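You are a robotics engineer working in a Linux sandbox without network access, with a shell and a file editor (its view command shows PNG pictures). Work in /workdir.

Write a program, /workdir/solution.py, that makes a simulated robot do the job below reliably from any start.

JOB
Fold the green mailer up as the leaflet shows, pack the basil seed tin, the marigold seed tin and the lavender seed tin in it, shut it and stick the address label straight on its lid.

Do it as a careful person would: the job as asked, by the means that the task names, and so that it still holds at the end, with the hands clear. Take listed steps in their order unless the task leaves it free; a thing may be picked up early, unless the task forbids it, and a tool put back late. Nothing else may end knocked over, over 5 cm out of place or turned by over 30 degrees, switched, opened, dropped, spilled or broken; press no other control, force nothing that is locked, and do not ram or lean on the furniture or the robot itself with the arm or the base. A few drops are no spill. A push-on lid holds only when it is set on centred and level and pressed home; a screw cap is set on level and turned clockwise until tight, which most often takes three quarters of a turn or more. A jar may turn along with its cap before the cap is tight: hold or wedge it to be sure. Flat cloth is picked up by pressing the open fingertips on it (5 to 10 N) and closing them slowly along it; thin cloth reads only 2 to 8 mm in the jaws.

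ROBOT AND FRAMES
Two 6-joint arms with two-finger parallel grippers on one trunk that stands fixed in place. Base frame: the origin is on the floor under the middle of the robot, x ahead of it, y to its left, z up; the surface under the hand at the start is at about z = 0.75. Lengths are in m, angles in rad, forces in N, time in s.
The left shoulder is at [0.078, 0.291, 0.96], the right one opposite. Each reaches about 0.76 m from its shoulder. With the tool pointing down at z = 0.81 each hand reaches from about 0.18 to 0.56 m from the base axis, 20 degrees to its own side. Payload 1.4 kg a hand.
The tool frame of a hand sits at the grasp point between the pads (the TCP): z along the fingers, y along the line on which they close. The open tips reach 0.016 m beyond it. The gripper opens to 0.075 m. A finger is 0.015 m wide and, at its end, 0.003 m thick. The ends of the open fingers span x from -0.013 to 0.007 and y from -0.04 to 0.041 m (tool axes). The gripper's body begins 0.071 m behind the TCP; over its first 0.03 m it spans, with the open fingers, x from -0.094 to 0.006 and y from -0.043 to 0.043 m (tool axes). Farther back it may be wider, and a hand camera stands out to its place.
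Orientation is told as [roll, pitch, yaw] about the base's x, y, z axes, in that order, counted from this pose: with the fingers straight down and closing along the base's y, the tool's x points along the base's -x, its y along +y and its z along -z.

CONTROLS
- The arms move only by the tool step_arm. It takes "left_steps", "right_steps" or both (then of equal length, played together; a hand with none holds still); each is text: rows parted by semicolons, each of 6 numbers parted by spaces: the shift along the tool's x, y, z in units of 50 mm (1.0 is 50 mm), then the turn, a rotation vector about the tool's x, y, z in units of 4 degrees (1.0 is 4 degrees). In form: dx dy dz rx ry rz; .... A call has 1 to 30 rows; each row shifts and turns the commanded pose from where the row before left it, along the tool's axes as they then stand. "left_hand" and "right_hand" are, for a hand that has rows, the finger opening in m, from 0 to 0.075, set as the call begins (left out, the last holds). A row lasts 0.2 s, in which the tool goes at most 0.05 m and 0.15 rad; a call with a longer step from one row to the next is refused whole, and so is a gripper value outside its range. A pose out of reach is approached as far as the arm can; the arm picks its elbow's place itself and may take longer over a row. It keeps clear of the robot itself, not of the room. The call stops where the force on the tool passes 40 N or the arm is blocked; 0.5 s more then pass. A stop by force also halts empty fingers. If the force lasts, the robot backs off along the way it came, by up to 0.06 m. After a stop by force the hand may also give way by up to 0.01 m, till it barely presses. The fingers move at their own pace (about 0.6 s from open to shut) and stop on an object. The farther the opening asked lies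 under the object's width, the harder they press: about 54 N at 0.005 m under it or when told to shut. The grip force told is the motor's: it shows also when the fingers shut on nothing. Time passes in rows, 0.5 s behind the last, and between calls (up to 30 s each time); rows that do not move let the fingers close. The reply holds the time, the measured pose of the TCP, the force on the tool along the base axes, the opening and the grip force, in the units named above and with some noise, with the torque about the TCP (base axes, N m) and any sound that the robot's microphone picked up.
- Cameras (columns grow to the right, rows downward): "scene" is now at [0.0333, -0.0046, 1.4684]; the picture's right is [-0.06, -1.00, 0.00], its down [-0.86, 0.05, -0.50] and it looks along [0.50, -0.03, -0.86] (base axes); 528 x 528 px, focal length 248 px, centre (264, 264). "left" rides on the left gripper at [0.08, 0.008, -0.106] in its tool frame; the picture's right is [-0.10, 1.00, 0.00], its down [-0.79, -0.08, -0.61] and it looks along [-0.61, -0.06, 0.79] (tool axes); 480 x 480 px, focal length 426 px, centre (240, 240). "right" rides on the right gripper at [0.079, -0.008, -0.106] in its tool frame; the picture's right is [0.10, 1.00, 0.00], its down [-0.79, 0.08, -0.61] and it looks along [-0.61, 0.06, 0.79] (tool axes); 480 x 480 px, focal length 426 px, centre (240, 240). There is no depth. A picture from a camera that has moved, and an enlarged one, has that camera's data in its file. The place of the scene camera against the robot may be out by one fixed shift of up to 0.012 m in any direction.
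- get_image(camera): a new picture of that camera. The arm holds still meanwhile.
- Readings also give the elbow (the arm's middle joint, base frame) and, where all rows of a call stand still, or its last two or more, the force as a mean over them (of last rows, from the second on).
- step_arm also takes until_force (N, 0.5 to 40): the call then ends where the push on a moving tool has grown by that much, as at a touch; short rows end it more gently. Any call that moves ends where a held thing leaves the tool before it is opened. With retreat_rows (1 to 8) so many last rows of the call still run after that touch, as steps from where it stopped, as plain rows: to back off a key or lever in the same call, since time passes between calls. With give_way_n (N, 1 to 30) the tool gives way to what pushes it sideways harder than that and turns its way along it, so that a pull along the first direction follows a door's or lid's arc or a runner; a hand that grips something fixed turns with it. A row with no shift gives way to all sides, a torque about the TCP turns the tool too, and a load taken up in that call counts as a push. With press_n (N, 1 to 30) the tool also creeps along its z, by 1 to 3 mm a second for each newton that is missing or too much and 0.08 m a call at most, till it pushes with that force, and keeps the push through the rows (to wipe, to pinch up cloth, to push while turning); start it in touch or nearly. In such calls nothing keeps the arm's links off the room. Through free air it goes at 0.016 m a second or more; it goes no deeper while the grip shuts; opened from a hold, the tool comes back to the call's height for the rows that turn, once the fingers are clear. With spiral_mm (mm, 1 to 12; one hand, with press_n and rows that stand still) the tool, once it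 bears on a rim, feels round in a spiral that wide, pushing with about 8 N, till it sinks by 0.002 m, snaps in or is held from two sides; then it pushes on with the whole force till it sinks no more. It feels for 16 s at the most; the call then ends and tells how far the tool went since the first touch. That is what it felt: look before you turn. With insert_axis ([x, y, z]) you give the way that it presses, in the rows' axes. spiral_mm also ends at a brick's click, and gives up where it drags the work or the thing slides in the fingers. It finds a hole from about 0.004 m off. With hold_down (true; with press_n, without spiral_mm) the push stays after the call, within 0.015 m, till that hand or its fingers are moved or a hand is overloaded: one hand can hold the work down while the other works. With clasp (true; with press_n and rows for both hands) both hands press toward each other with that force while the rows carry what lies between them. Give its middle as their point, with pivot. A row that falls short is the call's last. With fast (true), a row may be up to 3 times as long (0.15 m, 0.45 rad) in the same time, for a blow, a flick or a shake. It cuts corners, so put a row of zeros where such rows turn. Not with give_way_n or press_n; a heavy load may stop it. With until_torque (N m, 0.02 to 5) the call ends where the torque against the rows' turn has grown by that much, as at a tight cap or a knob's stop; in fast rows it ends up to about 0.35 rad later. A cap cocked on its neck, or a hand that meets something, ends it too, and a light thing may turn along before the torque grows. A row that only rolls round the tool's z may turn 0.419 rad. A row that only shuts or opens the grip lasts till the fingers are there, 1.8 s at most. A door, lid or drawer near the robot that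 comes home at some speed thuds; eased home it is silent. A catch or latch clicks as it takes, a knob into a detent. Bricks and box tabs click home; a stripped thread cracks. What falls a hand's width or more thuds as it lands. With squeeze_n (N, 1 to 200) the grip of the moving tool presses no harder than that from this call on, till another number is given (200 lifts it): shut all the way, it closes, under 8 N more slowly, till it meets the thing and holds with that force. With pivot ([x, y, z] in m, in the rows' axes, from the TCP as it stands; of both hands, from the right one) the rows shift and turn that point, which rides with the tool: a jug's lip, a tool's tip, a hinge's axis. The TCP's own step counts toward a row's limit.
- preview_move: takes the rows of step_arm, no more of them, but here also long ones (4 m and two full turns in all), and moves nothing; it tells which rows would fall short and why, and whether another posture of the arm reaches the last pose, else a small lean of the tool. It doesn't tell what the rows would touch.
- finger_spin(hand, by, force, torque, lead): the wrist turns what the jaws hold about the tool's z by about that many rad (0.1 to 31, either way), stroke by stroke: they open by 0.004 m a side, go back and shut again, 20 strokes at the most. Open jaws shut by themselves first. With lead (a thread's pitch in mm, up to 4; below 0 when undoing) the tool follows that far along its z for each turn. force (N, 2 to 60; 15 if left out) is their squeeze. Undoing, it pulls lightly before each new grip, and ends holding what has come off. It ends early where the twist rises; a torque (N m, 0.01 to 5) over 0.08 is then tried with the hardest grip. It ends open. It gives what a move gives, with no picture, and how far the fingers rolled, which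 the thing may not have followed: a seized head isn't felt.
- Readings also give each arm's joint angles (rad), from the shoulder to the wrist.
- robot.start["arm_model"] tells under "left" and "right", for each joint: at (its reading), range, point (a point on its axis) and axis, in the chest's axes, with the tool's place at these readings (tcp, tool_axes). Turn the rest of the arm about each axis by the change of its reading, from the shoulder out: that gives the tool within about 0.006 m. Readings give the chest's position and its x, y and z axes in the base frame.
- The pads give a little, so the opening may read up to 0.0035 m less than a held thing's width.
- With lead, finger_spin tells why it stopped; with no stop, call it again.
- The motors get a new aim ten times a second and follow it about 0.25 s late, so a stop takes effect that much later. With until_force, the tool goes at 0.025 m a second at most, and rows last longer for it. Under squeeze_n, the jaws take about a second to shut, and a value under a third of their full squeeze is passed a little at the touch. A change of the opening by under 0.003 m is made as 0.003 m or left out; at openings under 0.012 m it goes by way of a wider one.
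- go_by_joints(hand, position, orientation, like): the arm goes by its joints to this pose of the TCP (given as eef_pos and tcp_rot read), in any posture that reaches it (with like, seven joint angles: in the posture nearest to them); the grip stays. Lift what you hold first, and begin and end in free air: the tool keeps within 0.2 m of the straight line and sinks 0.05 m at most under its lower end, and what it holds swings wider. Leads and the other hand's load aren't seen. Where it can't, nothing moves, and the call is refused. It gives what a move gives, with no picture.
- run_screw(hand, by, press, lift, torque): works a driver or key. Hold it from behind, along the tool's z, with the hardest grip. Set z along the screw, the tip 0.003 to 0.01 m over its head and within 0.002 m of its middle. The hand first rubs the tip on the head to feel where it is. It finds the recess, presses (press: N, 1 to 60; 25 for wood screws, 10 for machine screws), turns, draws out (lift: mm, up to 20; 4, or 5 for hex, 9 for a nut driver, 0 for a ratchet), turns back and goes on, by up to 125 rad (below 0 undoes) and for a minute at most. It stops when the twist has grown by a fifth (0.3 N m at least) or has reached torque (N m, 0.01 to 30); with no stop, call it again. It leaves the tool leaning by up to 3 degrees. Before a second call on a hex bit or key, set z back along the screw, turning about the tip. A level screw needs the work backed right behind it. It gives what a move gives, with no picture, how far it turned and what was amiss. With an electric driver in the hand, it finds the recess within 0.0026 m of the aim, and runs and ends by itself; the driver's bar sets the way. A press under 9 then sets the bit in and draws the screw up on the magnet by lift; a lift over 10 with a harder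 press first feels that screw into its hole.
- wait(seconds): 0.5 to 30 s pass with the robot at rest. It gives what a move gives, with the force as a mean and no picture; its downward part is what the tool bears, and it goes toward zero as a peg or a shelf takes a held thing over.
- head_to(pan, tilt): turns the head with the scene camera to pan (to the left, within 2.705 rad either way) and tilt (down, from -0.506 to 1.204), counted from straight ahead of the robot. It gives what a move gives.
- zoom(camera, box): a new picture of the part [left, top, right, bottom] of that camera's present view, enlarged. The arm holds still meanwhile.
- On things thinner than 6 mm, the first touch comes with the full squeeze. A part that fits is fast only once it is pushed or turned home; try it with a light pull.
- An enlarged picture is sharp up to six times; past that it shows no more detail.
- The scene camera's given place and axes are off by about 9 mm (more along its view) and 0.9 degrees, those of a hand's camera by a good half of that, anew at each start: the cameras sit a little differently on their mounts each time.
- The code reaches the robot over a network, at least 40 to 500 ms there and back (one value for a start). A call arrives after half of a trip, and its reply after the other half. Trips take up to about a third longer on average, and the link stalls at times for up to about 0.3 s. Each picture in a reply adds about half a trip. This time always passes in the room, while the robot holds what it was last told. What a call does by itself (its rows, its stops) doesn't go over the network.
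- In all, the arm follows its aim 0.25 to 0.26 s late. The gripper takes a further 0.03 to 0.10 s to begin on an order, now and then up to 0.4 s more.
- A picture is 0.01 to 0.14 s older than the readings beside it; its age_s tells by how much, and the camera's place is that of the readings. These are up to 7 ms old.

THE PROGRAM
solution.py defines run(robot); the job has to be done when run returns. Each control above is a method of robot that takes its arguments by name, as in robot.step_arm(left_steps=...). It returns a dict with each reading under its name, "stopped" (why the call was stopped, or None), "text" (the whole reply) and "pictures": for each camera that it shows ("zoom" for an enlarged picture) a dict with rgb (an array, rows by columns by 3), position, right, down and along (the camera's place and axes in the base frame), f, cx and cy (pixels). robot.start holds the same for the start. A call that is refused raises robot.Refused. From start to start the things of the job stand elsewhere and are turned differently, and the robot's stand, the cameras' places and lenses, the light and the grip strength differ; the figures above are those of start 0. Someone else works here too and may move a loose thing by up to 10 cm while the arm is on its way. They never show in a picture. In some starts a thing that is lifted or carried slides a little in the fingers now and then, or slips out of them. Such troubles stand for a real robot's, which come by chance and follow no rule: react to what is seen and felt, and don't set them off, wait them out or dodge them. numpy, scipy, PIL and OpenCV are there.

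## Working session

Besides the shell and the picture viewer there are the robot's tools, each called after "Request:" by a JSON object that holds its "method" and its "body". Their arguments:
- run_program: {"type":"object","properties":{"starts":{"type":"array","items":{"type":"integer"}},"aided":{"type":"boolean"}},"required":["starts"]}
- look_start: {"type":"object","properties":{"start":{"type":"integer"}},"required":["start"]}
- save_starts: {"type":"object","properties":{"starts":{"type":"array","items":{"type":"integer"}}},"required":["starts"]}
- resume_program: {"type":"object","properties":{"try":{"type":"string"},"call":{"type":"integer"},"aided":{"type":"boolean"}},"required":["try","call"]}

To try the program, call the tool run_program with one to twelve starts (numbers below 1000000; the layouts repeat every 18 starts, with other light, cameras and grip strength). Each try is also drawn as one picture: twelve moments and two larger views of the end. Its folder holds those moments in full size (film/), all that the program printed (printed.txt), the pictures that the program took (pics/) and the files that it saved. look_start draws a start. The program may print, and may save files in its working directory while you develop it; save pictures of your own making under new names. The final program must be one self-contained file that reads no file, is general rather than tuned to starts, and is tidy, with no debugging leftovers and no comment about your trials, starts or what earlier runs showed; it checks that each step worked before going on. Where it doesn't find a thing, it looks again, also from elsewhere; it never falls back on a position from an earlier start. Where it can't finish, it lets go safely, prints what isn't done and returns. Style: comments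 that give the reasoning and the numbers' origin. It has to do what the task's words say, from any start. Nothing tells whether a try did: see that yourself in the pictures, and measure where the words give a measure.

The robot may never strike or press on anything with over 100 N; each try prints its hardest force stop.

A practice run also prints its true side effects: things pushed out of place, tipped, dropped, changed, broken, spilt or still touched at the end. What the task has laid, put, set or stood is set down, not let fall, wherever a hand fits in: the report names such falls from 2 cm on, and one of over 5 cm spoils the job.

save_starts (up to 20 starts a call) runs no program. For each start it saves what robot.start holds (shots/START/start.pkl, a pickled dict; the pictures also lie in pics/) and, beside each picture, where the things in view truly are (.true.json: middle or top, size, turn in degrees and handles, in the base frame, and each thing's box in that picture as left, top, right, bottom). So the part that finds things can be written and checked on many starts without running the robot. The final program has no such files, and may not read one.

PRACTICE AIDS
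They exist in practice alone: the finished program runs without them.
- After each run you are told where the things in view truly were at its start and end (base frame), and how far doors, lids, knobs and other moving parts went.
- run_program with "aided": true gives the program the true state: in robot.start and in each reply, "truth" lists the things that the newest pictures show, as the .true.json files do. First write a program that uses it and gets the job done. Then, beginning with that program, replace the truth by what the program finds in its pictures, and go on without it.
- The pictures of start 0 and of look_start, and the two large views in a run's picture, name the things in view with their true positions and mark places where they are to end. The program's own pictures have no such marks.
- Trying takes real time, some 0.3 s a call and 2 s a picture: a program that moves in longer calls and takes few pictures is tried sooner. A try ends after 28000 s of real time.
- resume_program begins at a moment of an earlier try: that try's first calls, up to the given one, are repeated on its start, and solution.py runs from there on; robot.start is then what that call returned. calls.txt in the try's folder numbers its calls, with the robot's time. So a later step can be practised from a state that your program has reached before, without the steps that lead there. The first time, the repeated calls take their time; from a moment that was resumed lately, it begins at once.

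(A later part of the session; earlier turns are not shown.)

```bash
cd /workdir && ls -la . src dev && wc -l src/* dev/*.py && cat src/a_geo.py
```

```text
.:
total 76
drwxr-xr-x 10 agent agent  4096 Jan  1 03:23 .
drwxr-xr-x 22 root  root   4096 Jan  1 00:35 ..
drwxr-xr-x  2 agent agent  4096 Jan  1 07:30 __pycache__
drwxr-xr-x  2 agent agent  4096 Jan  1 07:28 dev
drwxr-xr-x  2 agent agent  4096 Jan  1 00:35 pics
drwxr-xr-x 39 agent agent  4096 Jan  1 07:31 runs
drwxr-xr-x 20 agent agent  4096 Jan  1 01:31 shots
-rw-r--r--  1 agent agent 33329 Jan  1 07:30 solution.py
drwxr-xr-x  2 agent agent  4096 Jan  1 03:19 src
drwxr-xr-x  3 agent agent  4096 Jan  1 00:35 start0
drwxr-xr-x  2 agent agent  4096 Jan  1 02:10 view

dev:
total 140
drwxr-xr-x  2 agent agent 4096 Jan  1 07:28 .
drwxr-xr-x 10 agent agent 4096 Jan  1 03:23 ..
-rw-r--r--  1 agent agent 3866 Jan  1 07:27 aid.py
-rw-r--r--  1 agent agent 4659 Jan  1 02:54 chk.py
-rw-r--r--  1 agent agent 1461 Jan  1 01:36 e1.py
-rw-r--r--  1 agent agent 1026 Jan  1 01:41 e2.py
-rw-r--r--  1 agent agent 1219 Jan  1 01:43 e3.py
-rw-r--r--  1 agent agent 1105 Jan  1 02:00 e4.py
-rw-r--r--  1 agent agent 1704 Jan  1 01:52 e5.py
-rw-r--r--  1 agent agent 1376 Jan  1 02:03 e6.py
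-rw-r--r--  1 agent agent 1752 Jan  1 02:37 e7.py
-rw-r--r--  1 agent agent 1428 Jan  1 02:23 e8.py
-rw-r--r--  1 agent agent  817 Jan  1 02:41 e9.py
-rw-r--r--  1 agent agent 2107 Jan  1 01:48 errfit.py
-rw-r--r--  1 agent agent 4148 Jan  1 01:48 flat.py
-rw-r--r--  1 agent agent 4490 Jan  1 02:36 geo.py
-rw-r--r--  1 agent agent 2235 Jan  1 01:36 kin.py
-rwxr-xr-x  1 agent agent  162 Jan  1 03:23 mk.sh
-rw-r--r--  1 agent agent  671 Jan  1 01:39 mont.py
-rw-r--r--  1 agent agent 7474 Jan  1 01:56 mot.py
-rw-r--r--  1 agent agent 1269 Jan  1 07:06 off.py
-rw-r--r--  1 agent agent  714 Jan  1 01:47 rect.py
-rw-r--r--  1 agent agent 1813 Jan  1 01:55 shape.py
-rw-r--r--  1 agent agent 3290 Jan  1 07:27 x0.py
-rw-r--r--  1 agent agent 1932 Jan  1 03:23 x1.py
-rw-r--r--  1 agent agent  747 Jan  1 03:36 x2.py
-rw-r--r--  1 agent agent  745 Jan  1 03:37 x3.py
-rw-r--r--  1 agent agent 2096 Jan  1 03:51 x4.py
-rw-r--r--  1 agent agent 1159 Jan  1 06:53 x5.py
-rw-r--r--  1 agent agent 1377 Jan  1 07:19 x6.py
-rw-r--r--  1 agent agent 1335 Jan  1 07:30 x7.py

src:
total 36
drwxr-xr-x  2 agent agent  4096 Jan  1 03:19 .
drwxr-xr-x 10 agent agent  4096 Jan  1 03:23 ..
-rw-r--r--  1 agent agent 11422 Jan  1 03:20 a_geo.py
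-rw-r--r--  1 agent agent 13416 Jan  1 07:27 b_motion.py
  263 src/a_geo.py
  266 src/b_motion.py
   56 dev/aid.py
   75 dev/chk.py
   27 dev/e1.py
   17 dev/e2.py
   20 dev/e3.py
   22 dev/e4.py
   24 dev/e5.py
   22 dev/e6.py
   31 dev/e7.py
   23 dev/e8.py
   13 dev/e9.py
   38 dev/errfit.py
   57 dev/flat.py
   82 dev/geo.py
   49 dev/kin.py
   16 dev/mont.py
  134 dev/mot.py
   23 dev/off.py
   17 dev/rect.py
   34 dev/shape.py
   52 dev/x0.py
   30 dev/x1.py
   11 dev/x2.py
   10 dev/x3.py
   24 dev/x4.py
   17 dev/x5.py
   20 dev/x6.py
   18 dev/x7.py
 1491 total
"""Fold the green mailer, pack three seed tins, shut it and label it.

Lengths are in mm, angles in degrees (joints in rad), forces in N. A pose is a 4 x 4 matrix.
The box frame has its origin on the table under the middle of the mailer's floor, x to the right
along the front wall, y toward the lid and z up. "side" is +1 for right and -1 for left.
"""
import cv2
import numpy as np
from scipy.ndimage import map_coordinates
from scipy.optimize import least_squares
from scipy.spatial.distance import cdist
from scipy.spatial.transform import Rotation

X, Y, Z = np.eye(3)
RIGHT, LEFT = 1, -1
NAME = {RIGHT: "right", LEFT: "left"}
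TABLE_Z = 750.0  # given with the task


class Trouble(Exception):
    """A step could not be done as planned; the caller looks again and decides."""


# ---------------------------------------------------------------- geometry

def sin(deg):
    return np.sin(np.radians(deg))


def cos(deg):
    return np.cos(np.radians(deg))


def unit(v):
    return np.asarray(v, float) / np.linalg.norm(v)


def cross(a, b):
    return np.array([a[1] * b[2] - a[2] * b[1], a[2] * b[0] - a[0] * b[2], a[0] * b[1] - a[1] * b[0]])


def exp_rot(v):
    """Rotation matrix of a rotation vector in rad."""
    t = np.linalg.norm(v)
    if t < 1e-12:
        return np.eye(3)
    k = np.array([[0, -v[2], v[1]], [v[2], 0, -v[0]], [-v[1], v[0], 0]]) / t
    return np.eye(3) + np.sin(t) * k + (1 - np.cos(t)) * k @ k


def log_rot(r):
    return Rotation.from_matrix(r).as_rotvec()


def pose(r=np.eye(3), p=(0, 0, 0)):
    t = np.eye(4)
    t[:3, :3], t[:3, 3] = r, p
    return t


def shift(x, y, z):
    return pose(p=(x, y, z))


def turn(axis, deg, about=(0, 0, 0)):
    r = exp_rot(np.asarray(axis, float) * np.radians(deg))
    return pose(r, about - r @ about)


def inverse(t):
    return pose(t[:3, :3].T, -t[:3, :3].T @ t[:3, 3])


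def apply(t, points):
    return np.asarray(points, float) @ t[:3, :3].T + t[:3, 3]


def blend(a, b, f):
    w = log_rot(b[:3, :3] @ a[:3, :3].T)
    return pose(exp_rot(w * f) @ a[:3, :3], a[:3, 3] + f * (b[:3, 3] - a[:3, 3]))


def gap(a, b):
    """Distance (mm) and angle (degrees) between two poses."""
    return np.linalg.norm(a[:3, 3] - b[:3, 3]), np.degrees(np.linalg.norm(log_rot(a[:3, :3] @ b[:3, :3].T)))


def hand_pose(tip, back, camera):
    """Pose of the fingertips: back points from them to the wrist, camera roughly to the camera's side."""
    z = -unit(back)
    x = unit(camera - (np.dot(camera, z)) * z)
    return pose(np.c_[x, cross(z, x), z], tip)


def box_frame(x, y, yaw):
    """Box frame in the base frame; yaw 0 has the lid pointing straight away from the robot."""
    return shift(x, y, TABLE_Z) @ turn(Z, yaw - 90)


# ---------------------------------------------------------------- the mailer
# Measured on enlarged pictures of the flat blank. The card is 2 thick and bends about its middle.

FLOOR_X, FLOOR_Y = 85.75, 53.5  # creases of the side walls, and of the front and back walls
WALL = 49.7                     # height of the walls
EAR_X, TOP_X, INNER_X = 83.3, 135.7, 140.5
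LID_Y, WING_X, TUCK_Y = 103.4, 77.3, 207.0
MID = 1.0


def both_halves(half):
    return half + [(-x, y) for x, y in reversed(half)]


def mailer_panels():
    """name: (parent, point on the crease, axis of folding up, outline in the flat blank)."""
    ear = [(EAR_X, 55.2), (128.5, 55.3), (132.3, 59.2), (132.3, 86.2), (107.8, 100.2), (EAR_X, 102.0)]
    tuck = [(73.3, TUCK_Y), (73.3, 233), (71, 242), (64, 250), (53, 253.3)]
    wing = [(WING_X, 104.5), (88.5, 109.5), (99.5, 119.5), (109.5, 134), (119.1, 149.8), (119.1, 189.4), (WING_X, 204.7)]
    panels = {
        "floor": (None, None, None, both_halves([(FLOOR_X, -FLOOR_Y), (FLOOR_X, FLOOR_Y)])),
        "front": ("floor", (0, -FLOOR_Y), -X, both_halves([(EAR_X, -103.0), (EAR_X, -FLOOR_Y)])),
        "back": ("floor", (0, FLOOR_Y), X, both_halves([(EAR_X, FLOOR_Y), (EAR_X, LID_Y)])),
        "lid": ("back", (0, LID_Y), X, both_halves([(WING_X, LID_Y), (WING_X, TUCK_Y)])),
        "tuck": ("lid", (0, TUCK_Y), X, both_halves(tuck))}
    for side in (RIGHT, LEFT):
        def strip(x0, x1, y0, y1):
            return [(x0, -y0), (x1, -y1), (x1, y1), (x0, y0)]
        parts = {"front ear": ("front", EAR_X, [(x, -y) for x, y in reversed(ear)]),
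                 "back ear": ("back", EAR_X, ear),
                 "outer": ("floor", FLOOR_X, strip(FLOOR_X, TOP_X, 53.8, 53.8)),
                 "top": (("outer", side), TOP_X, strip(TOP_X, INNER_X, 51.8, 51.5)),
                 "inner": (("top", side), INNER_X, strip(INNER_X, 188.5, 51.5, 48.3)),
                 "wing": ("lid", WING_X, wing)}
        for name, (parent, crease, outline) in parts.items():
            outline = [(side * x, y) for x, y in outline][::side]
            panels[name, side] = (parent, (side * crease, 0), -side * Y, outline)
    return {name: (parent, at and np.array([*at, MID]), axis, np.array([(x, y, MID) for x, y in outline]))
            for name, (parent, at, axis, outline) in panels.items()}


PANELS = mailer_panels()


def panel_poses(angles):
    """For each panel, the pose that takes its points from the flat blank to the box frame."""
    poses = {"floor": np.eye(4)}
    for name, (parent, at, axis, _) in PANELS.items():
        if parent:
            poses[name] = poses[parent] @ turn(axis, angles.get(name, 0), at)
    return poses


# ---------------------------------------------------------------- the arms

TIP = shift(0, 0, 16)  # the fingertips end 16 beyond the TCP
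DOWN = np.diag([-1.0, 1, -1])
JOINTS = [0, 1, 3, 4, 5, 6]  # the third of the seven readings is a dummy
# From readings of small free moves and of pressing on the table: a joint stays put until its aim
# leads by SLACK (rad), and gives way by 1 / STIFFNESS (rad per N mm).
SLACK = np.array([.005, .020, .010, .009, .011, .011])
STIFFNESS = np.array([70, 70, 70, 10, 10.5, 10]) * 1000.0
LEVER = np.array([450, 450, 400, 250, 200, 100])  # about how far a rad of each joint moves the hand


class Arm:
    """Kinematics of one arm, with the errors of its readings as far as they have been measured."""

    def __init__(self, start, side):
        self.side, self.name = side, NAME[side]
        model, chest = start["arm_model"][self.name], np.array(start["chest position"])
        self.at, self.range = np.array(model["at"])[JOINTS], np.array(model["range"])[JOINTS]
        self.points = (np.array(model["point"])[JOINTS] + chest) * 1000
        self.axes = np.array([unit(a) for a in np.array(model["axis"])[JOINTS]])
        axes = Rotation.from_matrix(np.array(model["tool_axes"]).T).as_matrix()
        self.tool = pose(axes, (np.array(model["tcp"]) + chest) * 1000)
        self.offset = np.zeros(6)                      # true minus read joint angles
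        self.sag = np.array([0, 0, 0, .015, 0, 0])     # rad per N m of gravity's torque
        self.mount = np.eye(4)                         # true against given place of the hand's camera
        # Link lengths for the closed-form solution, with the upper arm upright and the rest level.
        tcp, p, _ = self.chain([0, 0, np.pi / 2, 0, np.pi / 2, 0])
        self.foot, self.shoulder = p[0, :2], np.array([p[1, 0] - p[0, 0], p[1, 2]])
        self.upper, self.fore = np.linalg.norm(p[2] - p[1]), np.linalg.norm(p[3] - p[2])
        self.crook = np.arctan2(p[3, 2] - p[2, 2], p[3, 0] - p[2, 0])
        self.knuckle = p[4, 0] - p[3, 0]
        self.wrist = apply(inverse(tcp @ TIP), [p[4, 0], p[5, 1], p[5, 2]])

    def chain(self, q):
        """TCP pose, and a point and the direction of each joint's axis."""
        r, p, points, axes = np.eye(3), np.zeros(3), [], []
        for point, axis, angle in zip(self.points, self.axes, q - self.at):
            points.append(r @ point + p)
            axes.append(r @ axis)
            step = exp_rot(axis * angle)
            p, r = p + r @ (point - step @ point), r @ step
        return pose(r, p) @ self.tool, np.array(points), np.array(axes)

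    def jacobian(self, q):
        tcp, points, axes = self.chain(q)
        tip = tcp @ TIP
        return np.vstack([np.cross(axes, tip[:3, 3] - points).T, axes.T]), tip

    def gravity(self, q):
        """Rough torque of the arm's weight about each joint (N m); it only has to scale the sag."""
        tcp, p, axes = self.chain(q)
        at = np.array([p[1], (p[1] + p[2]) / 2, (p[2] + p[3]) / 2, (p[3] + p[4]) / 2, p[5], p[5] + 40 * tcp[:3, 2]])
        mass = np.array([0, 1.4, 1.0, .45, .4, .7])
        return np.array([cross(mass[j:] @ (at[j:] - p[j]), -.00981 * Z) @ axes[j] for j in range(6)])

    def true_joints(self, q):
        return q + self.offset + self.sag * self.gravity(q)

    def tip(self, q):
        """Where the fingertips truly are at the joint readings q."""
        return self.chain(self.true_joints(q))[0] @ TIP

    def closed_form(self, tip):
        """Joint angles, elbow up, and the room (rad) left to limits, full stretch and singular poses."""
        x, z = tip[:3, 0], tip[:3, 2]
        wrist = apply(tip, self.wrist)
        out = np.r_[wrist[:2] - self.foot, 0]
        radius = np.linalg.norm(out)
        u = out / radius
        n = cross(Z, u)
        pitch = np.arctan2(-z[2], z @ u)
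        a5 = u * np.sin(pitch) + Z * np.cos(pitch)
        r, h = np.array([radius, wrist[2]]) - self.shoulder - self.knuckle * np.array([np.cos(pitch), -np.sin(pitch)])
        c = (r * r + h * h - self.upper ** 2 - self.fore ** 2) / (2 * self.upper * self.fore)
        bend = np.arccos(np.clip(c, -1, 1))
        q2 = np.arctan2(r, h) - np.arctan2(self.fore * np.sin(bend), self.upper + self.fore * np.cos(bend))
        q3 = bend + self.crook
        # The left arm is the mirror image of the right one.
        q = np.array([self.side * np.arctan2(u[1], u[0]), q2, q3, pitch + np.pi / 2 - q2 - q3,
                      np.arccos(np.clip(self.side * z @ n, -1, 1)), self.side * np.arctan2(x @ cross(a5, z), -x @ a5)])
        room = min((q - self.range[:, 0]).min(), (self.range[:, 1] - q).min(), bend - .25 if c < 1 else .75 - c,
                   min(q[4], np.pi - q[4]) - .25, (radius - 90) / 150)
        return q, room

    def regular(self, q):
        """Whether rows can lead through q: elbow and wrist bent, the wrist in front of the shoulder."""
        out = self.shoulder[0] + self.upper * np.sin(q[1]) + self.fore * np.sin(q[1] + q[2] - self.crook)
        return q[2] - self.crook > .2 and .2 < q[4] < np.pi - .2 and out + self.knuckle * np.sin(q[1] + q[2] + q[3]) > 70

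    def refine(self, tip, q):
        for _ in range(6):
            j, now = self.jacobian(q)
            error = np.r_[tip[:3, 3] - now[:3, 3], log_rot(tip[:3, :3] @ now[:3, :3].T)]
            if np.abs(error[:3]).max() < .01 and np.abs(error[3:]).max() < 1e-4:
                break
            q = q + np.linalg.lstsq(j, error, rcond=1e-6)[0]
        return q

    def solve(self, tip):
        """Joint readings at which the fingertips are truly at this pose."""
        q, room = self.closed_form(tip)
        if room > -.1:
            q = self.refine(tip, q)
            q = q - self.offset - self.sag * self.gravity(q)
            if min((q - self.range[:, 0]).min(), (self.range[:, 1] - q).min()) > .025:
                return q
        raise Trouble(f"the {self.name} hand can't reach {np.round(tip[:3, 3])}")

    def room(self, tips):
        return min(self.closed_form(t)[1] for t in tips)
```

```bash
cd /workdir && cat src/b_motion.py
```

```text
# ---------------------------------------------------------------- keeping clear

def block(centre, size):
    """An obstacle: centre is a pose or a point."""
    centre = np.asarray(centre, float)
    return inverse(centre if centre.ndim == 2 else shift(*centre)), np.array(size) / 2


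def mailer_blocks(frame, angles):
    poses = panel_poses(angles)
    return [block(frame @ poses[name] @ shift(*(p.min(0) + p.max(0)) / 2), np.ptp(p, axis=0) + 2 * Z)
            for name, (_, _, _, p) in PANELS.items()]


# Balls (x, y, z, radius) that fill a finger and the hand, from the fingertips; after the given sizes and
# the hand cameras' pictures. A finger is a wedge: straight on the camera's side, sloping on the other.
FINGER = np.array([(0, 1, -4, 5), (-3, 2, -15, 8), (-11, 3, -28, 13), (-6, 6, -45, 12), (-32, 6, -48, 12),
                   (-8, 11, -66, 15), (-42, 11, -67, 15), (-78, 12, -74, 16)], float)
PALM = np.array([(x, y, -92, 22) for x in (-14, -45, -76) for y in (-26, 0, 26)] +
                [(-44, 0, -128, 31), (-44, 0, -155, 31), (20, 0, -136, 14), (50, 0, -136, 14), (86, 0, -135, 27)], float)


def arm_balls(arm, q, width):
    """Balls that fill the hand, the wrist and forearm, and the upper arm with the shoulder."""
    tcp, p, axes = arm.chain(arm.true_joints(q))
    finger = FINGER + (0, width / 2, 0, 0)
    hand = np.vstack([finger, finger * (1, -1, 1, 1), PALM])
    hand[:, :3] = apply(tcp @ TIP, hand[:, :3])
    wrist = p[4] + axes[4] * ((p[5] - p[4]) @ axes[4])
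    fore = [wrist + np.outer([-20, 18, 55], axes[4]), p[3] + np.outer([-20, 20], axes[3]), np.linspace(p[2], p[3], 7)]
    upper = [np.linspace(p[1], p[2], 5)[:-1], p[0] - np.outer([0, 45], Z)]
    return hand, np.c_[np.vstack(fore), np.full(12, 38)], np.c_[np.vstack(upper), np.full(6, 50)]


def apart(a, b):
    return (cdist(a[:, :3], b[:, :3]) - a[:, 3:] - b[:, 3]).min()


class Obstacles:
    def __init__(self, blocks, balls=np.array([[0, 0, 0, 0.0]])):
        self.frames, self.halves = np.array([b[0] for b in blocks]), np.array([b[1] for b in blocks])
        self.balls = balls

    def distance(self, balls):
        local = balls[:, :3] @ self.frames[:, :3, :3].transpose(0, 2, 1) + self.frames[:, None, :3, 3]
        beyond = np.abs(local) - self.halves[:, None]
        to_blocks = np.linalg.norm(np.maximum(beyond, 0), axis=2) + np.minimum(beyond.max(2), 0) - balls[:, 3]
        return min(to_blocks.min(), apart(self.balls, balls))

    def clearance(self, arm, q, width):
        hand, fore, upper = arm_balls(arm, q, width)
        return min(self.distance(np.vstack([hand, fore])), apart(upper, np.vstack([hand, self.balls])))


def find_route(arm, start, goal, width, obstacles):
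    """Joint-space corners from start to goal that keep clear; grows a tree from either end."""
    def clearance(q):
        return obstacles.clearance(arm, q, width)

    ends = [(q, clearance(q)) for q in (start, goal)]

    def free(a, b):
        for q in np.linspace(a, b, 2 + int(np.abs(b - a) @ LEVER / 14))[1:]:
            # 22 mm on the way, less only next to an end that is itself closer to something
            need = min([22] + [c - 2 + .05 * np.abs(q - end) @ LEVER for end, c in ends])
            if clearance(q) < need or not arm.regular(q):
                return False
        return True

    if free(start, goal):
        return [goal]
    random, trees = np.random.default_rng(0), ([[start]], [[goal]])
    for attempt in range(400):
        via = start + (goal - start) * random.choice([0, .5, 1]) + random.normal(size=6) * min(.15 + attempt / 150, .6)
        via = np.clip(via, arm.range[:, 0] + .1, arm.range[:, 1] - .1)
        if not arm.regular(via) or clearance(via) < 22:
            continue
        ways = [min(tree, key=lambda way: np.abs(way[-1] - via) @ LEVER) for tree in trees]
        joined = [free(way[-1], via) for way in ways]
        if all(joined):
            corners, route = ways[0] + [via] + ways[1][::-1], [start]
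            while len(corners) > 1:
                far = next(i for i in range(len(corners) - 1, 0, -1) if i == 1 or free(corners[0], corners[i]))
                corners = corners[far:]
                route.append(corners[0])
            return route[1:]
        for tree, way, ok in zip(trees, ways, joined):
            if ok:
                tree.append(way + [via])
    raise Trouble(f"no clear way for the {arm.name} hand")


# ---------------------------------------------------------------- moving

def between(a, b, step, twist):
    """Poses after a up to b, at most step mm and twist degrees apart."""
    distance, angle = gap(a, b)
    n = max(1, int(np.ceil(max(distance / step, angle / twist))))
    return [blend(a, b, k / n) for k in range(1, n + 1)]


class Hand:
    """One arm's readings and orders. Its soft, sticky joints are aimed beyond where they are to go:
    by the slack, by what the wanted push bends them, and by a trim learnt from the readings."""

    def __init__(self, start, side):
        self.arm, self.side, self.name = Arm(start, side), side, NAME[side]
        self.read(start)
        self.start_anew()

    def read(self, reply):
        turned = Rotation.from_euler("xyz", reply[self.name + "_tcp_rot"]).as_matrix() @ DOWN
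        self.tcp = pose(turned, np.array(reply[self.name + "_eef_pos"]) * 1000)
        # The pose is given with more digits than the joints.
        self.q = self.arm.refine(self.tcp @ TIP, np.array(reply[self.name + "_joint angles"])[JOINTS])
        self.width = reply[self.name + "_gripper_width"] * 1000
        self.force = np.array(reply[self.name + "_ft_force"])

    def start_anew(self):
        """After a stop, the robot counts rows from where the hand is."""
        self.aim, self.goal, self.target = self.tcp, self.q, self.q
        self.lead, self.trim, self.push = np.zeros(6), np.zeros(6), np.zeros(3)

    @property
    def tip(self):
        return self.arm.tip(self.q)

    @property
    def wanted(self):
        return self.arm.tip(self.goal)

    @property
    def lag(self):
        return self.wanted[:3, 3] - self.tip[:3, 3]

    def aims(self, goals, push, trim):
        """TCP aims for a run of joint goals; push and trim fade to their new values over five rows."""
        aims = []
        for k, goal in enumerate(goals, 1):
            f = min(1, k / min(5, len(goals)))
            force = self.push + f * (push - self.push)
            target = goal + self.trim + f * (trim - self.trim) + force @ self.arm.jacobian(goal)[0][:3] / STIFFNESS
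            self.lead = np.clip(self.lead + 8 * (target - self.target), -SLACK, SLACK)
            self.target = target
            aims.append(self.arm.chain(target + self.lead)[0])
        self.goal, self.push, self.trim = goals[-1], push, trim
        return aims

    def row(self, aim):
        step, self.aim = inverse(self.aim) @ aim, aim
        return " ".join(f"{v:.5f}" for v in np.r_[step[:3, 3] / 50, np.degrees(log_rot(step[:3, :3])) / 4])

    def corrected_trim(self, limit, free=None):
        """The trim that takes up what the hand lacks (but not along free), pushing with limit N at most."""
        j, _ = self.arm.jacobian(self.q)
        error = j @ (self.goal - self.q)
        if free is not None:
            error[:3] -= free * (error[:3] @ free)
        trim = self.trim + .8 * np.linalg.solve(j, error)
        force = np.linalg.solve(j.T, STIFFNESS * trim)[:3]
        return trim * min(1, limit / (np.linalg.norm(force) + 1e-9))


class Body:
    """Moves of one or both hands. Poses are those of the fingertips, in the base frame."""

    def __init__(self, robot):
        self.robot = robot
        self.hands = {side: Hand(robot.start, side) for side in (RIGHT, LEFT)}

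    def call(self, control, **arguments):
        reply = getattr(self.robot, control)(**arguments)
        for hand in self.hands.values():
            hand.read(reply)
        return reply

    def play(self, goals, widths={}, pushes={}, trims={}, **options):
        """Plays lists of joint goals, a row each. Pushes stay until changed, trims end unless given."""
        count = max(map(len, goals.values()))
        aims = {}
        for side, run in goals.items():
            hand = self.hands[side]
            aims[side] = [hand.aim] + hand.aims(run + run[-1:] * (count - len(run)),
                                                np.array(pushes.get(side, hand.push), float), trims.get(side, np.zeros(6)))
        rows = {side: [] for side in goals}
        for k in range(count):
            # A row may be 50 mm and 8.6 degrees long.
            parts = max(len(between(*run[k:k + 2], 48, 8.3)) for run in aims.values())
            for side, run in aims.items():
                rows[side] += [self.hands[side].row(blend(*run[k:k + 2], (i + 1) / parts)) for i in range(parts)]
        options.update({NAME[side] + "_hand": width / 1000 for side, width in widths.items()})
        for first in range(0, max(map(len, rows.values())), 30):
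            reply = self.call("step_arm", **options, **{NAME[s] + "_steps": ";".join(r[first:first + 30]) for s, r in rows.items()})
            if reply["stopped"]:
                for side in goals:
                    self.hands[side].start_anew()
                raise Trouble(f"a move was stopped: {reply['stopped']}")
        return reply

    def joint_goals(self, paths, step):
        """Straight legs through each hand's poses; both hands take each leg in the same time."""
        paths = {side: [self.hands[side].wanted] + (p if isinstance(p, list) else [p]) for side, p in paths.items()}
        goals = {side: [] for side in paths}
        for k in range(max(map(len, paths.values())) - 1):
            legs = {side: (p + p[-1:] * (k + 1))[k:k + 2] for side, p in paths.items()}
            n = max(len(between(*leg, step, min(step * .4, 7))) for leg in legs.values())
            for side, leg in legs.items():
                goals[side] += [self.hands[side].arm.solve(blend(*leg, (i + 1) / n)) for i in range(n)]
        return goals

    def move(self, paths, step=12, widths={}, pushes={}, keep=False):
        """step is the way per row of 0.2 s; keep retains the trims."""
        goals = {side: run + run[-1:] for side, run in self.joint_goals(paths, step).items()}
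        return self.play(goals, widths, pushes, {side: self.hands[side].trim * keep for side in paths})

    def follow(self, paths, limit, step=8, rows=2, free=None):
        """Moves against a resistance: a few rows at a time, each time making up for the lag."""
        goals = self.joint_goals(paths, step)
        for first in range(0, max(map(len, goals.values())), rows):
            self.play({side: run[first:first + rows] for side, run in goals.items()},
                      trims={side: self.hands[side].corrected_trim(limit, free) for side in paths})

    def settle(self, side, limit=4, within=1.2, rounds=3, free=None):
        hand = self.hands[side]
        for _ in range(rounds):
            lag = hand.lag if free is None else hand.lag - free * (hand.lag @ free)
            if np.linalg.norm(lag) < within:
                break
            self.play({side: [hand.goal] * 2}, trims={side: hand.corrected_trim(limit, free)})

    def press(self, side, force, rows=5):
        hand = self.hands[side]
        return self.play({side: [hand.goal] * rows}, pushes={side: force}, trims={side: hand.trim})

    def grip(self, side, width, squeeze=200):
        hand = self.hands[side]
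        return self.play({side: [hand.goal] * (6 if squeeze < 200 else 3)}, {side: width}, trims={side: hand.trim}, squeeze_n=squeeze)

    def obstacles(self, side, blocks):
        other = self.hands[-side]
        return Obstacles(blocks, np.vstack(arm_balls(other.arm, other.q, other.width)))

    def travel(self, side, goal, blocks, width=None):
        """Through free air to a pose or to joint angles, round the blocks and the other arm."""
        hand = self.hands[side]
        goal = hand.arm.solve(goal) if np.ndim(goal) == 2 else np.array(goal, float)
        route = find_route(hand.arm, hand.goal, goal, max(hand.width, width or 0), self.obstacles(side, blocks))
        goals = []
        for a, b in zip([hand.goal] + route, route):
            fine = np.linspace(a, b, 40)
            tcps = [hand.arm.chain(q)[0] for q in fine]
            # Rows of 35 mm or 7 degrees, and no joint faster than 0.12 rad a row.
            rows = np.cumsum([0] + [max(*(gap(s, t) / np.array([35, 7])), np.abs(fine[1] - a).max() / .12, 1e-6)
                                    for s, t in zip(tcps, tcps[1:])])
            goals += [a + (b - a) * f for f in np.interp(np.linspace(0, rows[-1], int(rows[-1]) + 2), rows, np.linspace(0, 1, 40))]
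        self.play({side: goals + [goal]}, {} if width is None else {side: width}, {side: np.zeros(3)})
        if np.abs(hand.q - goal).max() > .08:
            # The robot has cut a row short and counts on from elsewhere; an absolute order sets that right.
            tcp = hand.arm.chain(goal)[0]
            self.call("go_by_joints", hand=hand.name, position=list(tcp[:3, 3] / 1000), like=list(np.insert(goal, 2, 0)),
                      orientation=list(Rotation.from_matrix(tcp[:3, :3] @ DOWN).as_euler("xyz")))
            hand.aim, hand.lead = tcp, np.zeros(6)
            if np.abs(hand.q - goal).max() > .08:
                raise Trouble(f"the {hand.name} hand did not get where it was sent")
```

```bash
cd /workdir && cat dev/aid.py dev/x0.py dev/mk.sh
```

```text
# ================= dev only: truth, snapshots, save/resume
import pickle,os,time
np.set_printoptions(suppress=True,linewidth=200)
CAL3={1:([7.4,.1,11.9,14.3,28.7,-34.7],[0,.5,-4.8,16.5,-2.4,0]),-1:([-20.1,34.1,-45.8,78.8,-6.5,-24.6],[0,-1,1.6,16.2,7.1,0])}
TN={'front wall':'front','back wall':'back','lid':'lid','tuck flap':'tuck'}
for _s in(1,-1):
    for _a,_b in(('front ear','front ear'),('back ear','back ear'),('outer wall','outer'),('wall top','top'),('inner wall','inner'),('lid wing','wing')): TN[NAME[_s]+' '+_a]=(_b,_s)
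def short(k): return k if isinstance(k,str) else 'RL'[k[1]<0]+''.join(w[0] for w in k[0].split())
class Count:
    def __init__(s,rb,n): s.rb=rb; s.n=n; s.start=rb.start; s.truth={}; s.last=rb.start; s.note(rb.start)
    def note(s,r):
        s.last=r if 't' in r else s.last
        for t in r.get('truth',[]): s.truth[t['name']]=t
        for l in r.get('text','').split('\n'):
            if s.n and l.strip() and not l.startswith(('t:','left_','right_','chest','head pan','zoom','truth','left joints','right joints')) and 'of its own' not in l: print('   SAYS',s.n,l[:260])
    def __getattr__(s,k):
        f=getattr(s.rb,k)
        def g(**kw):
            s.n+=1; r=f(**kw); s.note(r); return r
        return g
def dump(o):
    if isinstance(o,Count): return None
    if isinstance(o,dict): return {k:dump(v) for k,v in o.items()}
    if isinstance(o,list): return [dump(v) for v in o]
    if type(o).__name__ in globals() and hasattr(o,'__dict__'): return ('OBJ',type(o).__name__,dump(o.__dict__))
    return o
def undump(o,rb):
    if isinstance(o,dict): return {k:(rb if k=='robot' else undump(v,rb)) for k,v in o.items()}
    if isinstance(o,list): return [undump(v,rb) for v in o]
    if isinstance(o,tuple) and len(o)==3 and isinstance(o[0],str) and o[0]=='OBJ':
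        c=globals()[o[1]]; x=c.__new__(c); x.__dict__.update(undump(o[2],rb)); return x
    return o
def save(job,name):
    pickle.dump((dump(job),job.robot.n,job.robot.truth),open(name+'.pkl','wb')); print('SAVED',name,'call',job.robot.n,'t=%.0f'%job.robot.last.get('t',0))
def load(robot,path):
    d,n,tr=pickle.load(open('/workdir/runs/'+path+'.pkl','rb')); rb=Count(robot,n); rb.truth={**tr,**rb.truth}; return undump(d,rb)
def true_state(rb):
    m=rb.truth['green mailer']
    return box_frame(m['centre'][0]*1000,m['centre'][1]*1000,m['yaw']+90),{TN[n[13:]]:t['now'] for n,t in rb.truth.items() if 'now' in t and n[13:] in TN}
SHOTS=[]
def shot(pic,tag):
    im=cv2.resize(pic['rgb'][...,::-1].copy(),(400,400),interpolation=cv2.INTER_AREA); cv2.putText(im,str(tag),(3,14),0,.5,(0,255,255),1); SHOTS.append(im)
    for p in range(0,len(SHOTS),12):
        S=SHOTS[p:p+12]; S=S+[S[0]*0]*(-len(S)%4)
        if p+12>=len(SHOTS): cv2.imwrite('m%d.png'%(p//12),np.vstack([np.hstack(S[i:i+4]) for i in range(0,len(S),4)]))
def log(job,tag,*sides):
    o='%s'%tag; Bi=inverse(job.frame); m=job.robot.truth['green mailer']
    for s in sides:
        h=job.hands[s]; o+=' %s p=%s lag=%s rot=%.0f F=%s w=%.1f'%(h.name[0].upper(),np.round(apply(Bi,h.tip[:3,3])).astype(int),np.round(Bi[:3,:3]@h.lag).astype(int),gap(h.tip,h.wanted)[1],np.round(Bi[:3,:3]@h.force).astype(int),h.width)
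    print(o,'|',' '.join('%s=%.0f'%(short(k),v) for k,v in true_state(job.robot)[1].items() if abs(v)>1.5),'| box',np.round(apply(Bi,np.array(m['centre'])*1000)).astype(int),'yaw %.0f tilt %s'%(m['yaw']+90,m['tilt']))
def snap(job,tag,*sides,at=(0,20,40),half=170):
    c=job.scene; d=apply(job.frame,at)/1000-c['position']; z=d@c['along']; u=c['cx']+c['f']*d@c['right']/z; v=c['cy']+c['f']*d@c['down']/z; w=max(44,half/1000*c['f']/z)
    r=job.robot.zoom(camera='scene',box=[int(u-w),int(v-w),int(u+w),int(v+w)]); shot(r['pictures']['zoom'],tag); log(job,tag,*sides)
def handsnap(job,side,tag): shot(job.robot.get_image(camera=NAME[side])['pictures'][NAME[side]],tag)
FRONT_HINGE=np.array([0,-FLOOR_Y,MID])
def room_of(L):
    e=L['edge']; tx,ty=L['tray']; lx,ly=L['label']
    return [block((e+500,0,700),(1000,3000,100)),block((tx,ty,770),(176,176,42)),block((lx+24,ly,787),(145,120,76)),block((e+480,0,900),(140,1000,400)),block((-30,0,700),(90,90,1400)),block((50,0,825),(240,850,80))]
class Exp(Body):
    def __init__(s,robot):
        Body.__init__(s,Count(robot,0)); s.scene={k:v for k,v in robot.start['pictures']['scene'].items() if k!='rgb'}
        for sd,h in s.hands.items(): h.arm.offset,h.arm.sag=[np.array(v)/1000 for v in CAL3[sd]]
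        s.frame,s.angles=true_state(s.robot); s.edge=309
        s.room=room_of(dict(edge=309,tray=(514,238),label=(524,-420)))
    def see(s,tag='see',*sides,**kw):
        snap(s,tag,*sides,**kw); s.frame,s.angles=true_state(s.robot)
    def go(s,side,T,width=None): s.travel(side,s.frame@T,s.room+mailer_blocks(s.frame,s.angles),width)
    def to(s,side,*Ts,**kw): s.move({side:[s.frame@T for T in Ts]},**kw)
    def rel(s,side): return inverse(s.frame)@s.hands[side].wanted
def lean(right,back): return unit([np.tan(np.radians(right)),np.tan(np.radians(back)),1])
def out(d): return shift(0,0,-d)
def wall_grasp(side,a): return turn(-X,a,FRONT_HINGE)@hand_pose((side*50,-FLOOR_Y-27,MID),(side*sin(35),-cos(35),0),side*X)
def wing_grasp(side,back,lid,wing=50,g=10): return panel_poses({'back':back,'lid':lid,('wing',side):wing})['wing',side]@hand_pose((side*87,152,MID),(side*cos(g),sin(g),0),-Y)
def raised(deg): return turn(X,-deg,np.array([0,253.3,0]))
def sweep(f,*keys,n=6):
    K=np.array(keys,float); P=[f(*(K[i]+(K[i+1]-K[i])*t)) for i in range(len(K)-1) for t in np.linspace(0,1,n+1)[1:]]
    return {s:[p[s] for p in P] for s in P[0]}
def card_points(angles,lift=np.eye(4)):
    poses=panel_poses(angles); P=[]
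    for name,(_,_,_,o) in PANELS.items():
        P.append(apply(lift@poses[name],np.vstack([o,(o+np.roll(o,1,0))/2])))
    return np.vstack(P)
def frame_of(F): return np.array([F[0,3],F[1,3],np.degrees(np.arctan2(F[1,0],F[0,0]))+90])
def best_frame(j,needs,card,near,support=40,extra=None,show=True):
    things=Obstacles(j.room[1:]); balls=np.c_[card,np.zeros(len(card))]; feet=np.array([(x,y,0) for x in(-support,support) for y in(-support,support)])
    def score(p,least):
        F=box_frame(*p); d,a=gap(F,near); cost=d/1500+a/400
        s=min(1,1+(apply(F,feet)[:,0].min()-j.edge)/15)
        if extra: s=min(s,extra(F))
        Q=[]
        for side,T,w in needs:
            if s-cost<=least: return -9
            q,room=j.hands[side].arm.closed_form(F@T); s=min(s,room/.3); Q.append(q)
        balls[:,:3]=apply(F,card); s=min(s,things.distance(balls)/20)
        for (side,T,w),q in zip(needs,Q):
            if s-cost<=least: return -9
            a=j.hands[side].arm; s=min(s,things.clearance(a,q-a.offset,w)/25)
        return s-cost
    rng=np.random.default_rng(0); best=frame_of(near); top=score(best,-9)
    for k in range(2500):
        p=rng.uniform((j.edge,-280,-70),(480,160,70)) if k<1500 else best+rng.normal(size=3)*(15,15,4)*rng.uniform(.2,1.5)
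        s=score(p,top)
        if s>top: best,top=p,s
    d,a=gap(box_frame(*best),near); j.score=top+d/1500+a/400
    if show: print('   frame',np.round(best),'score %.2f'%j.score)
    return box_frame(*best)
#!/bin/bash
# usage: dev/mk.sh dev/xN.py
cd /workdir; cat src/a_geo.py src/b_motion.py dev/aid.py dev/x0.py "$@" > solution.py; python3 -m py_compile solution.py
```

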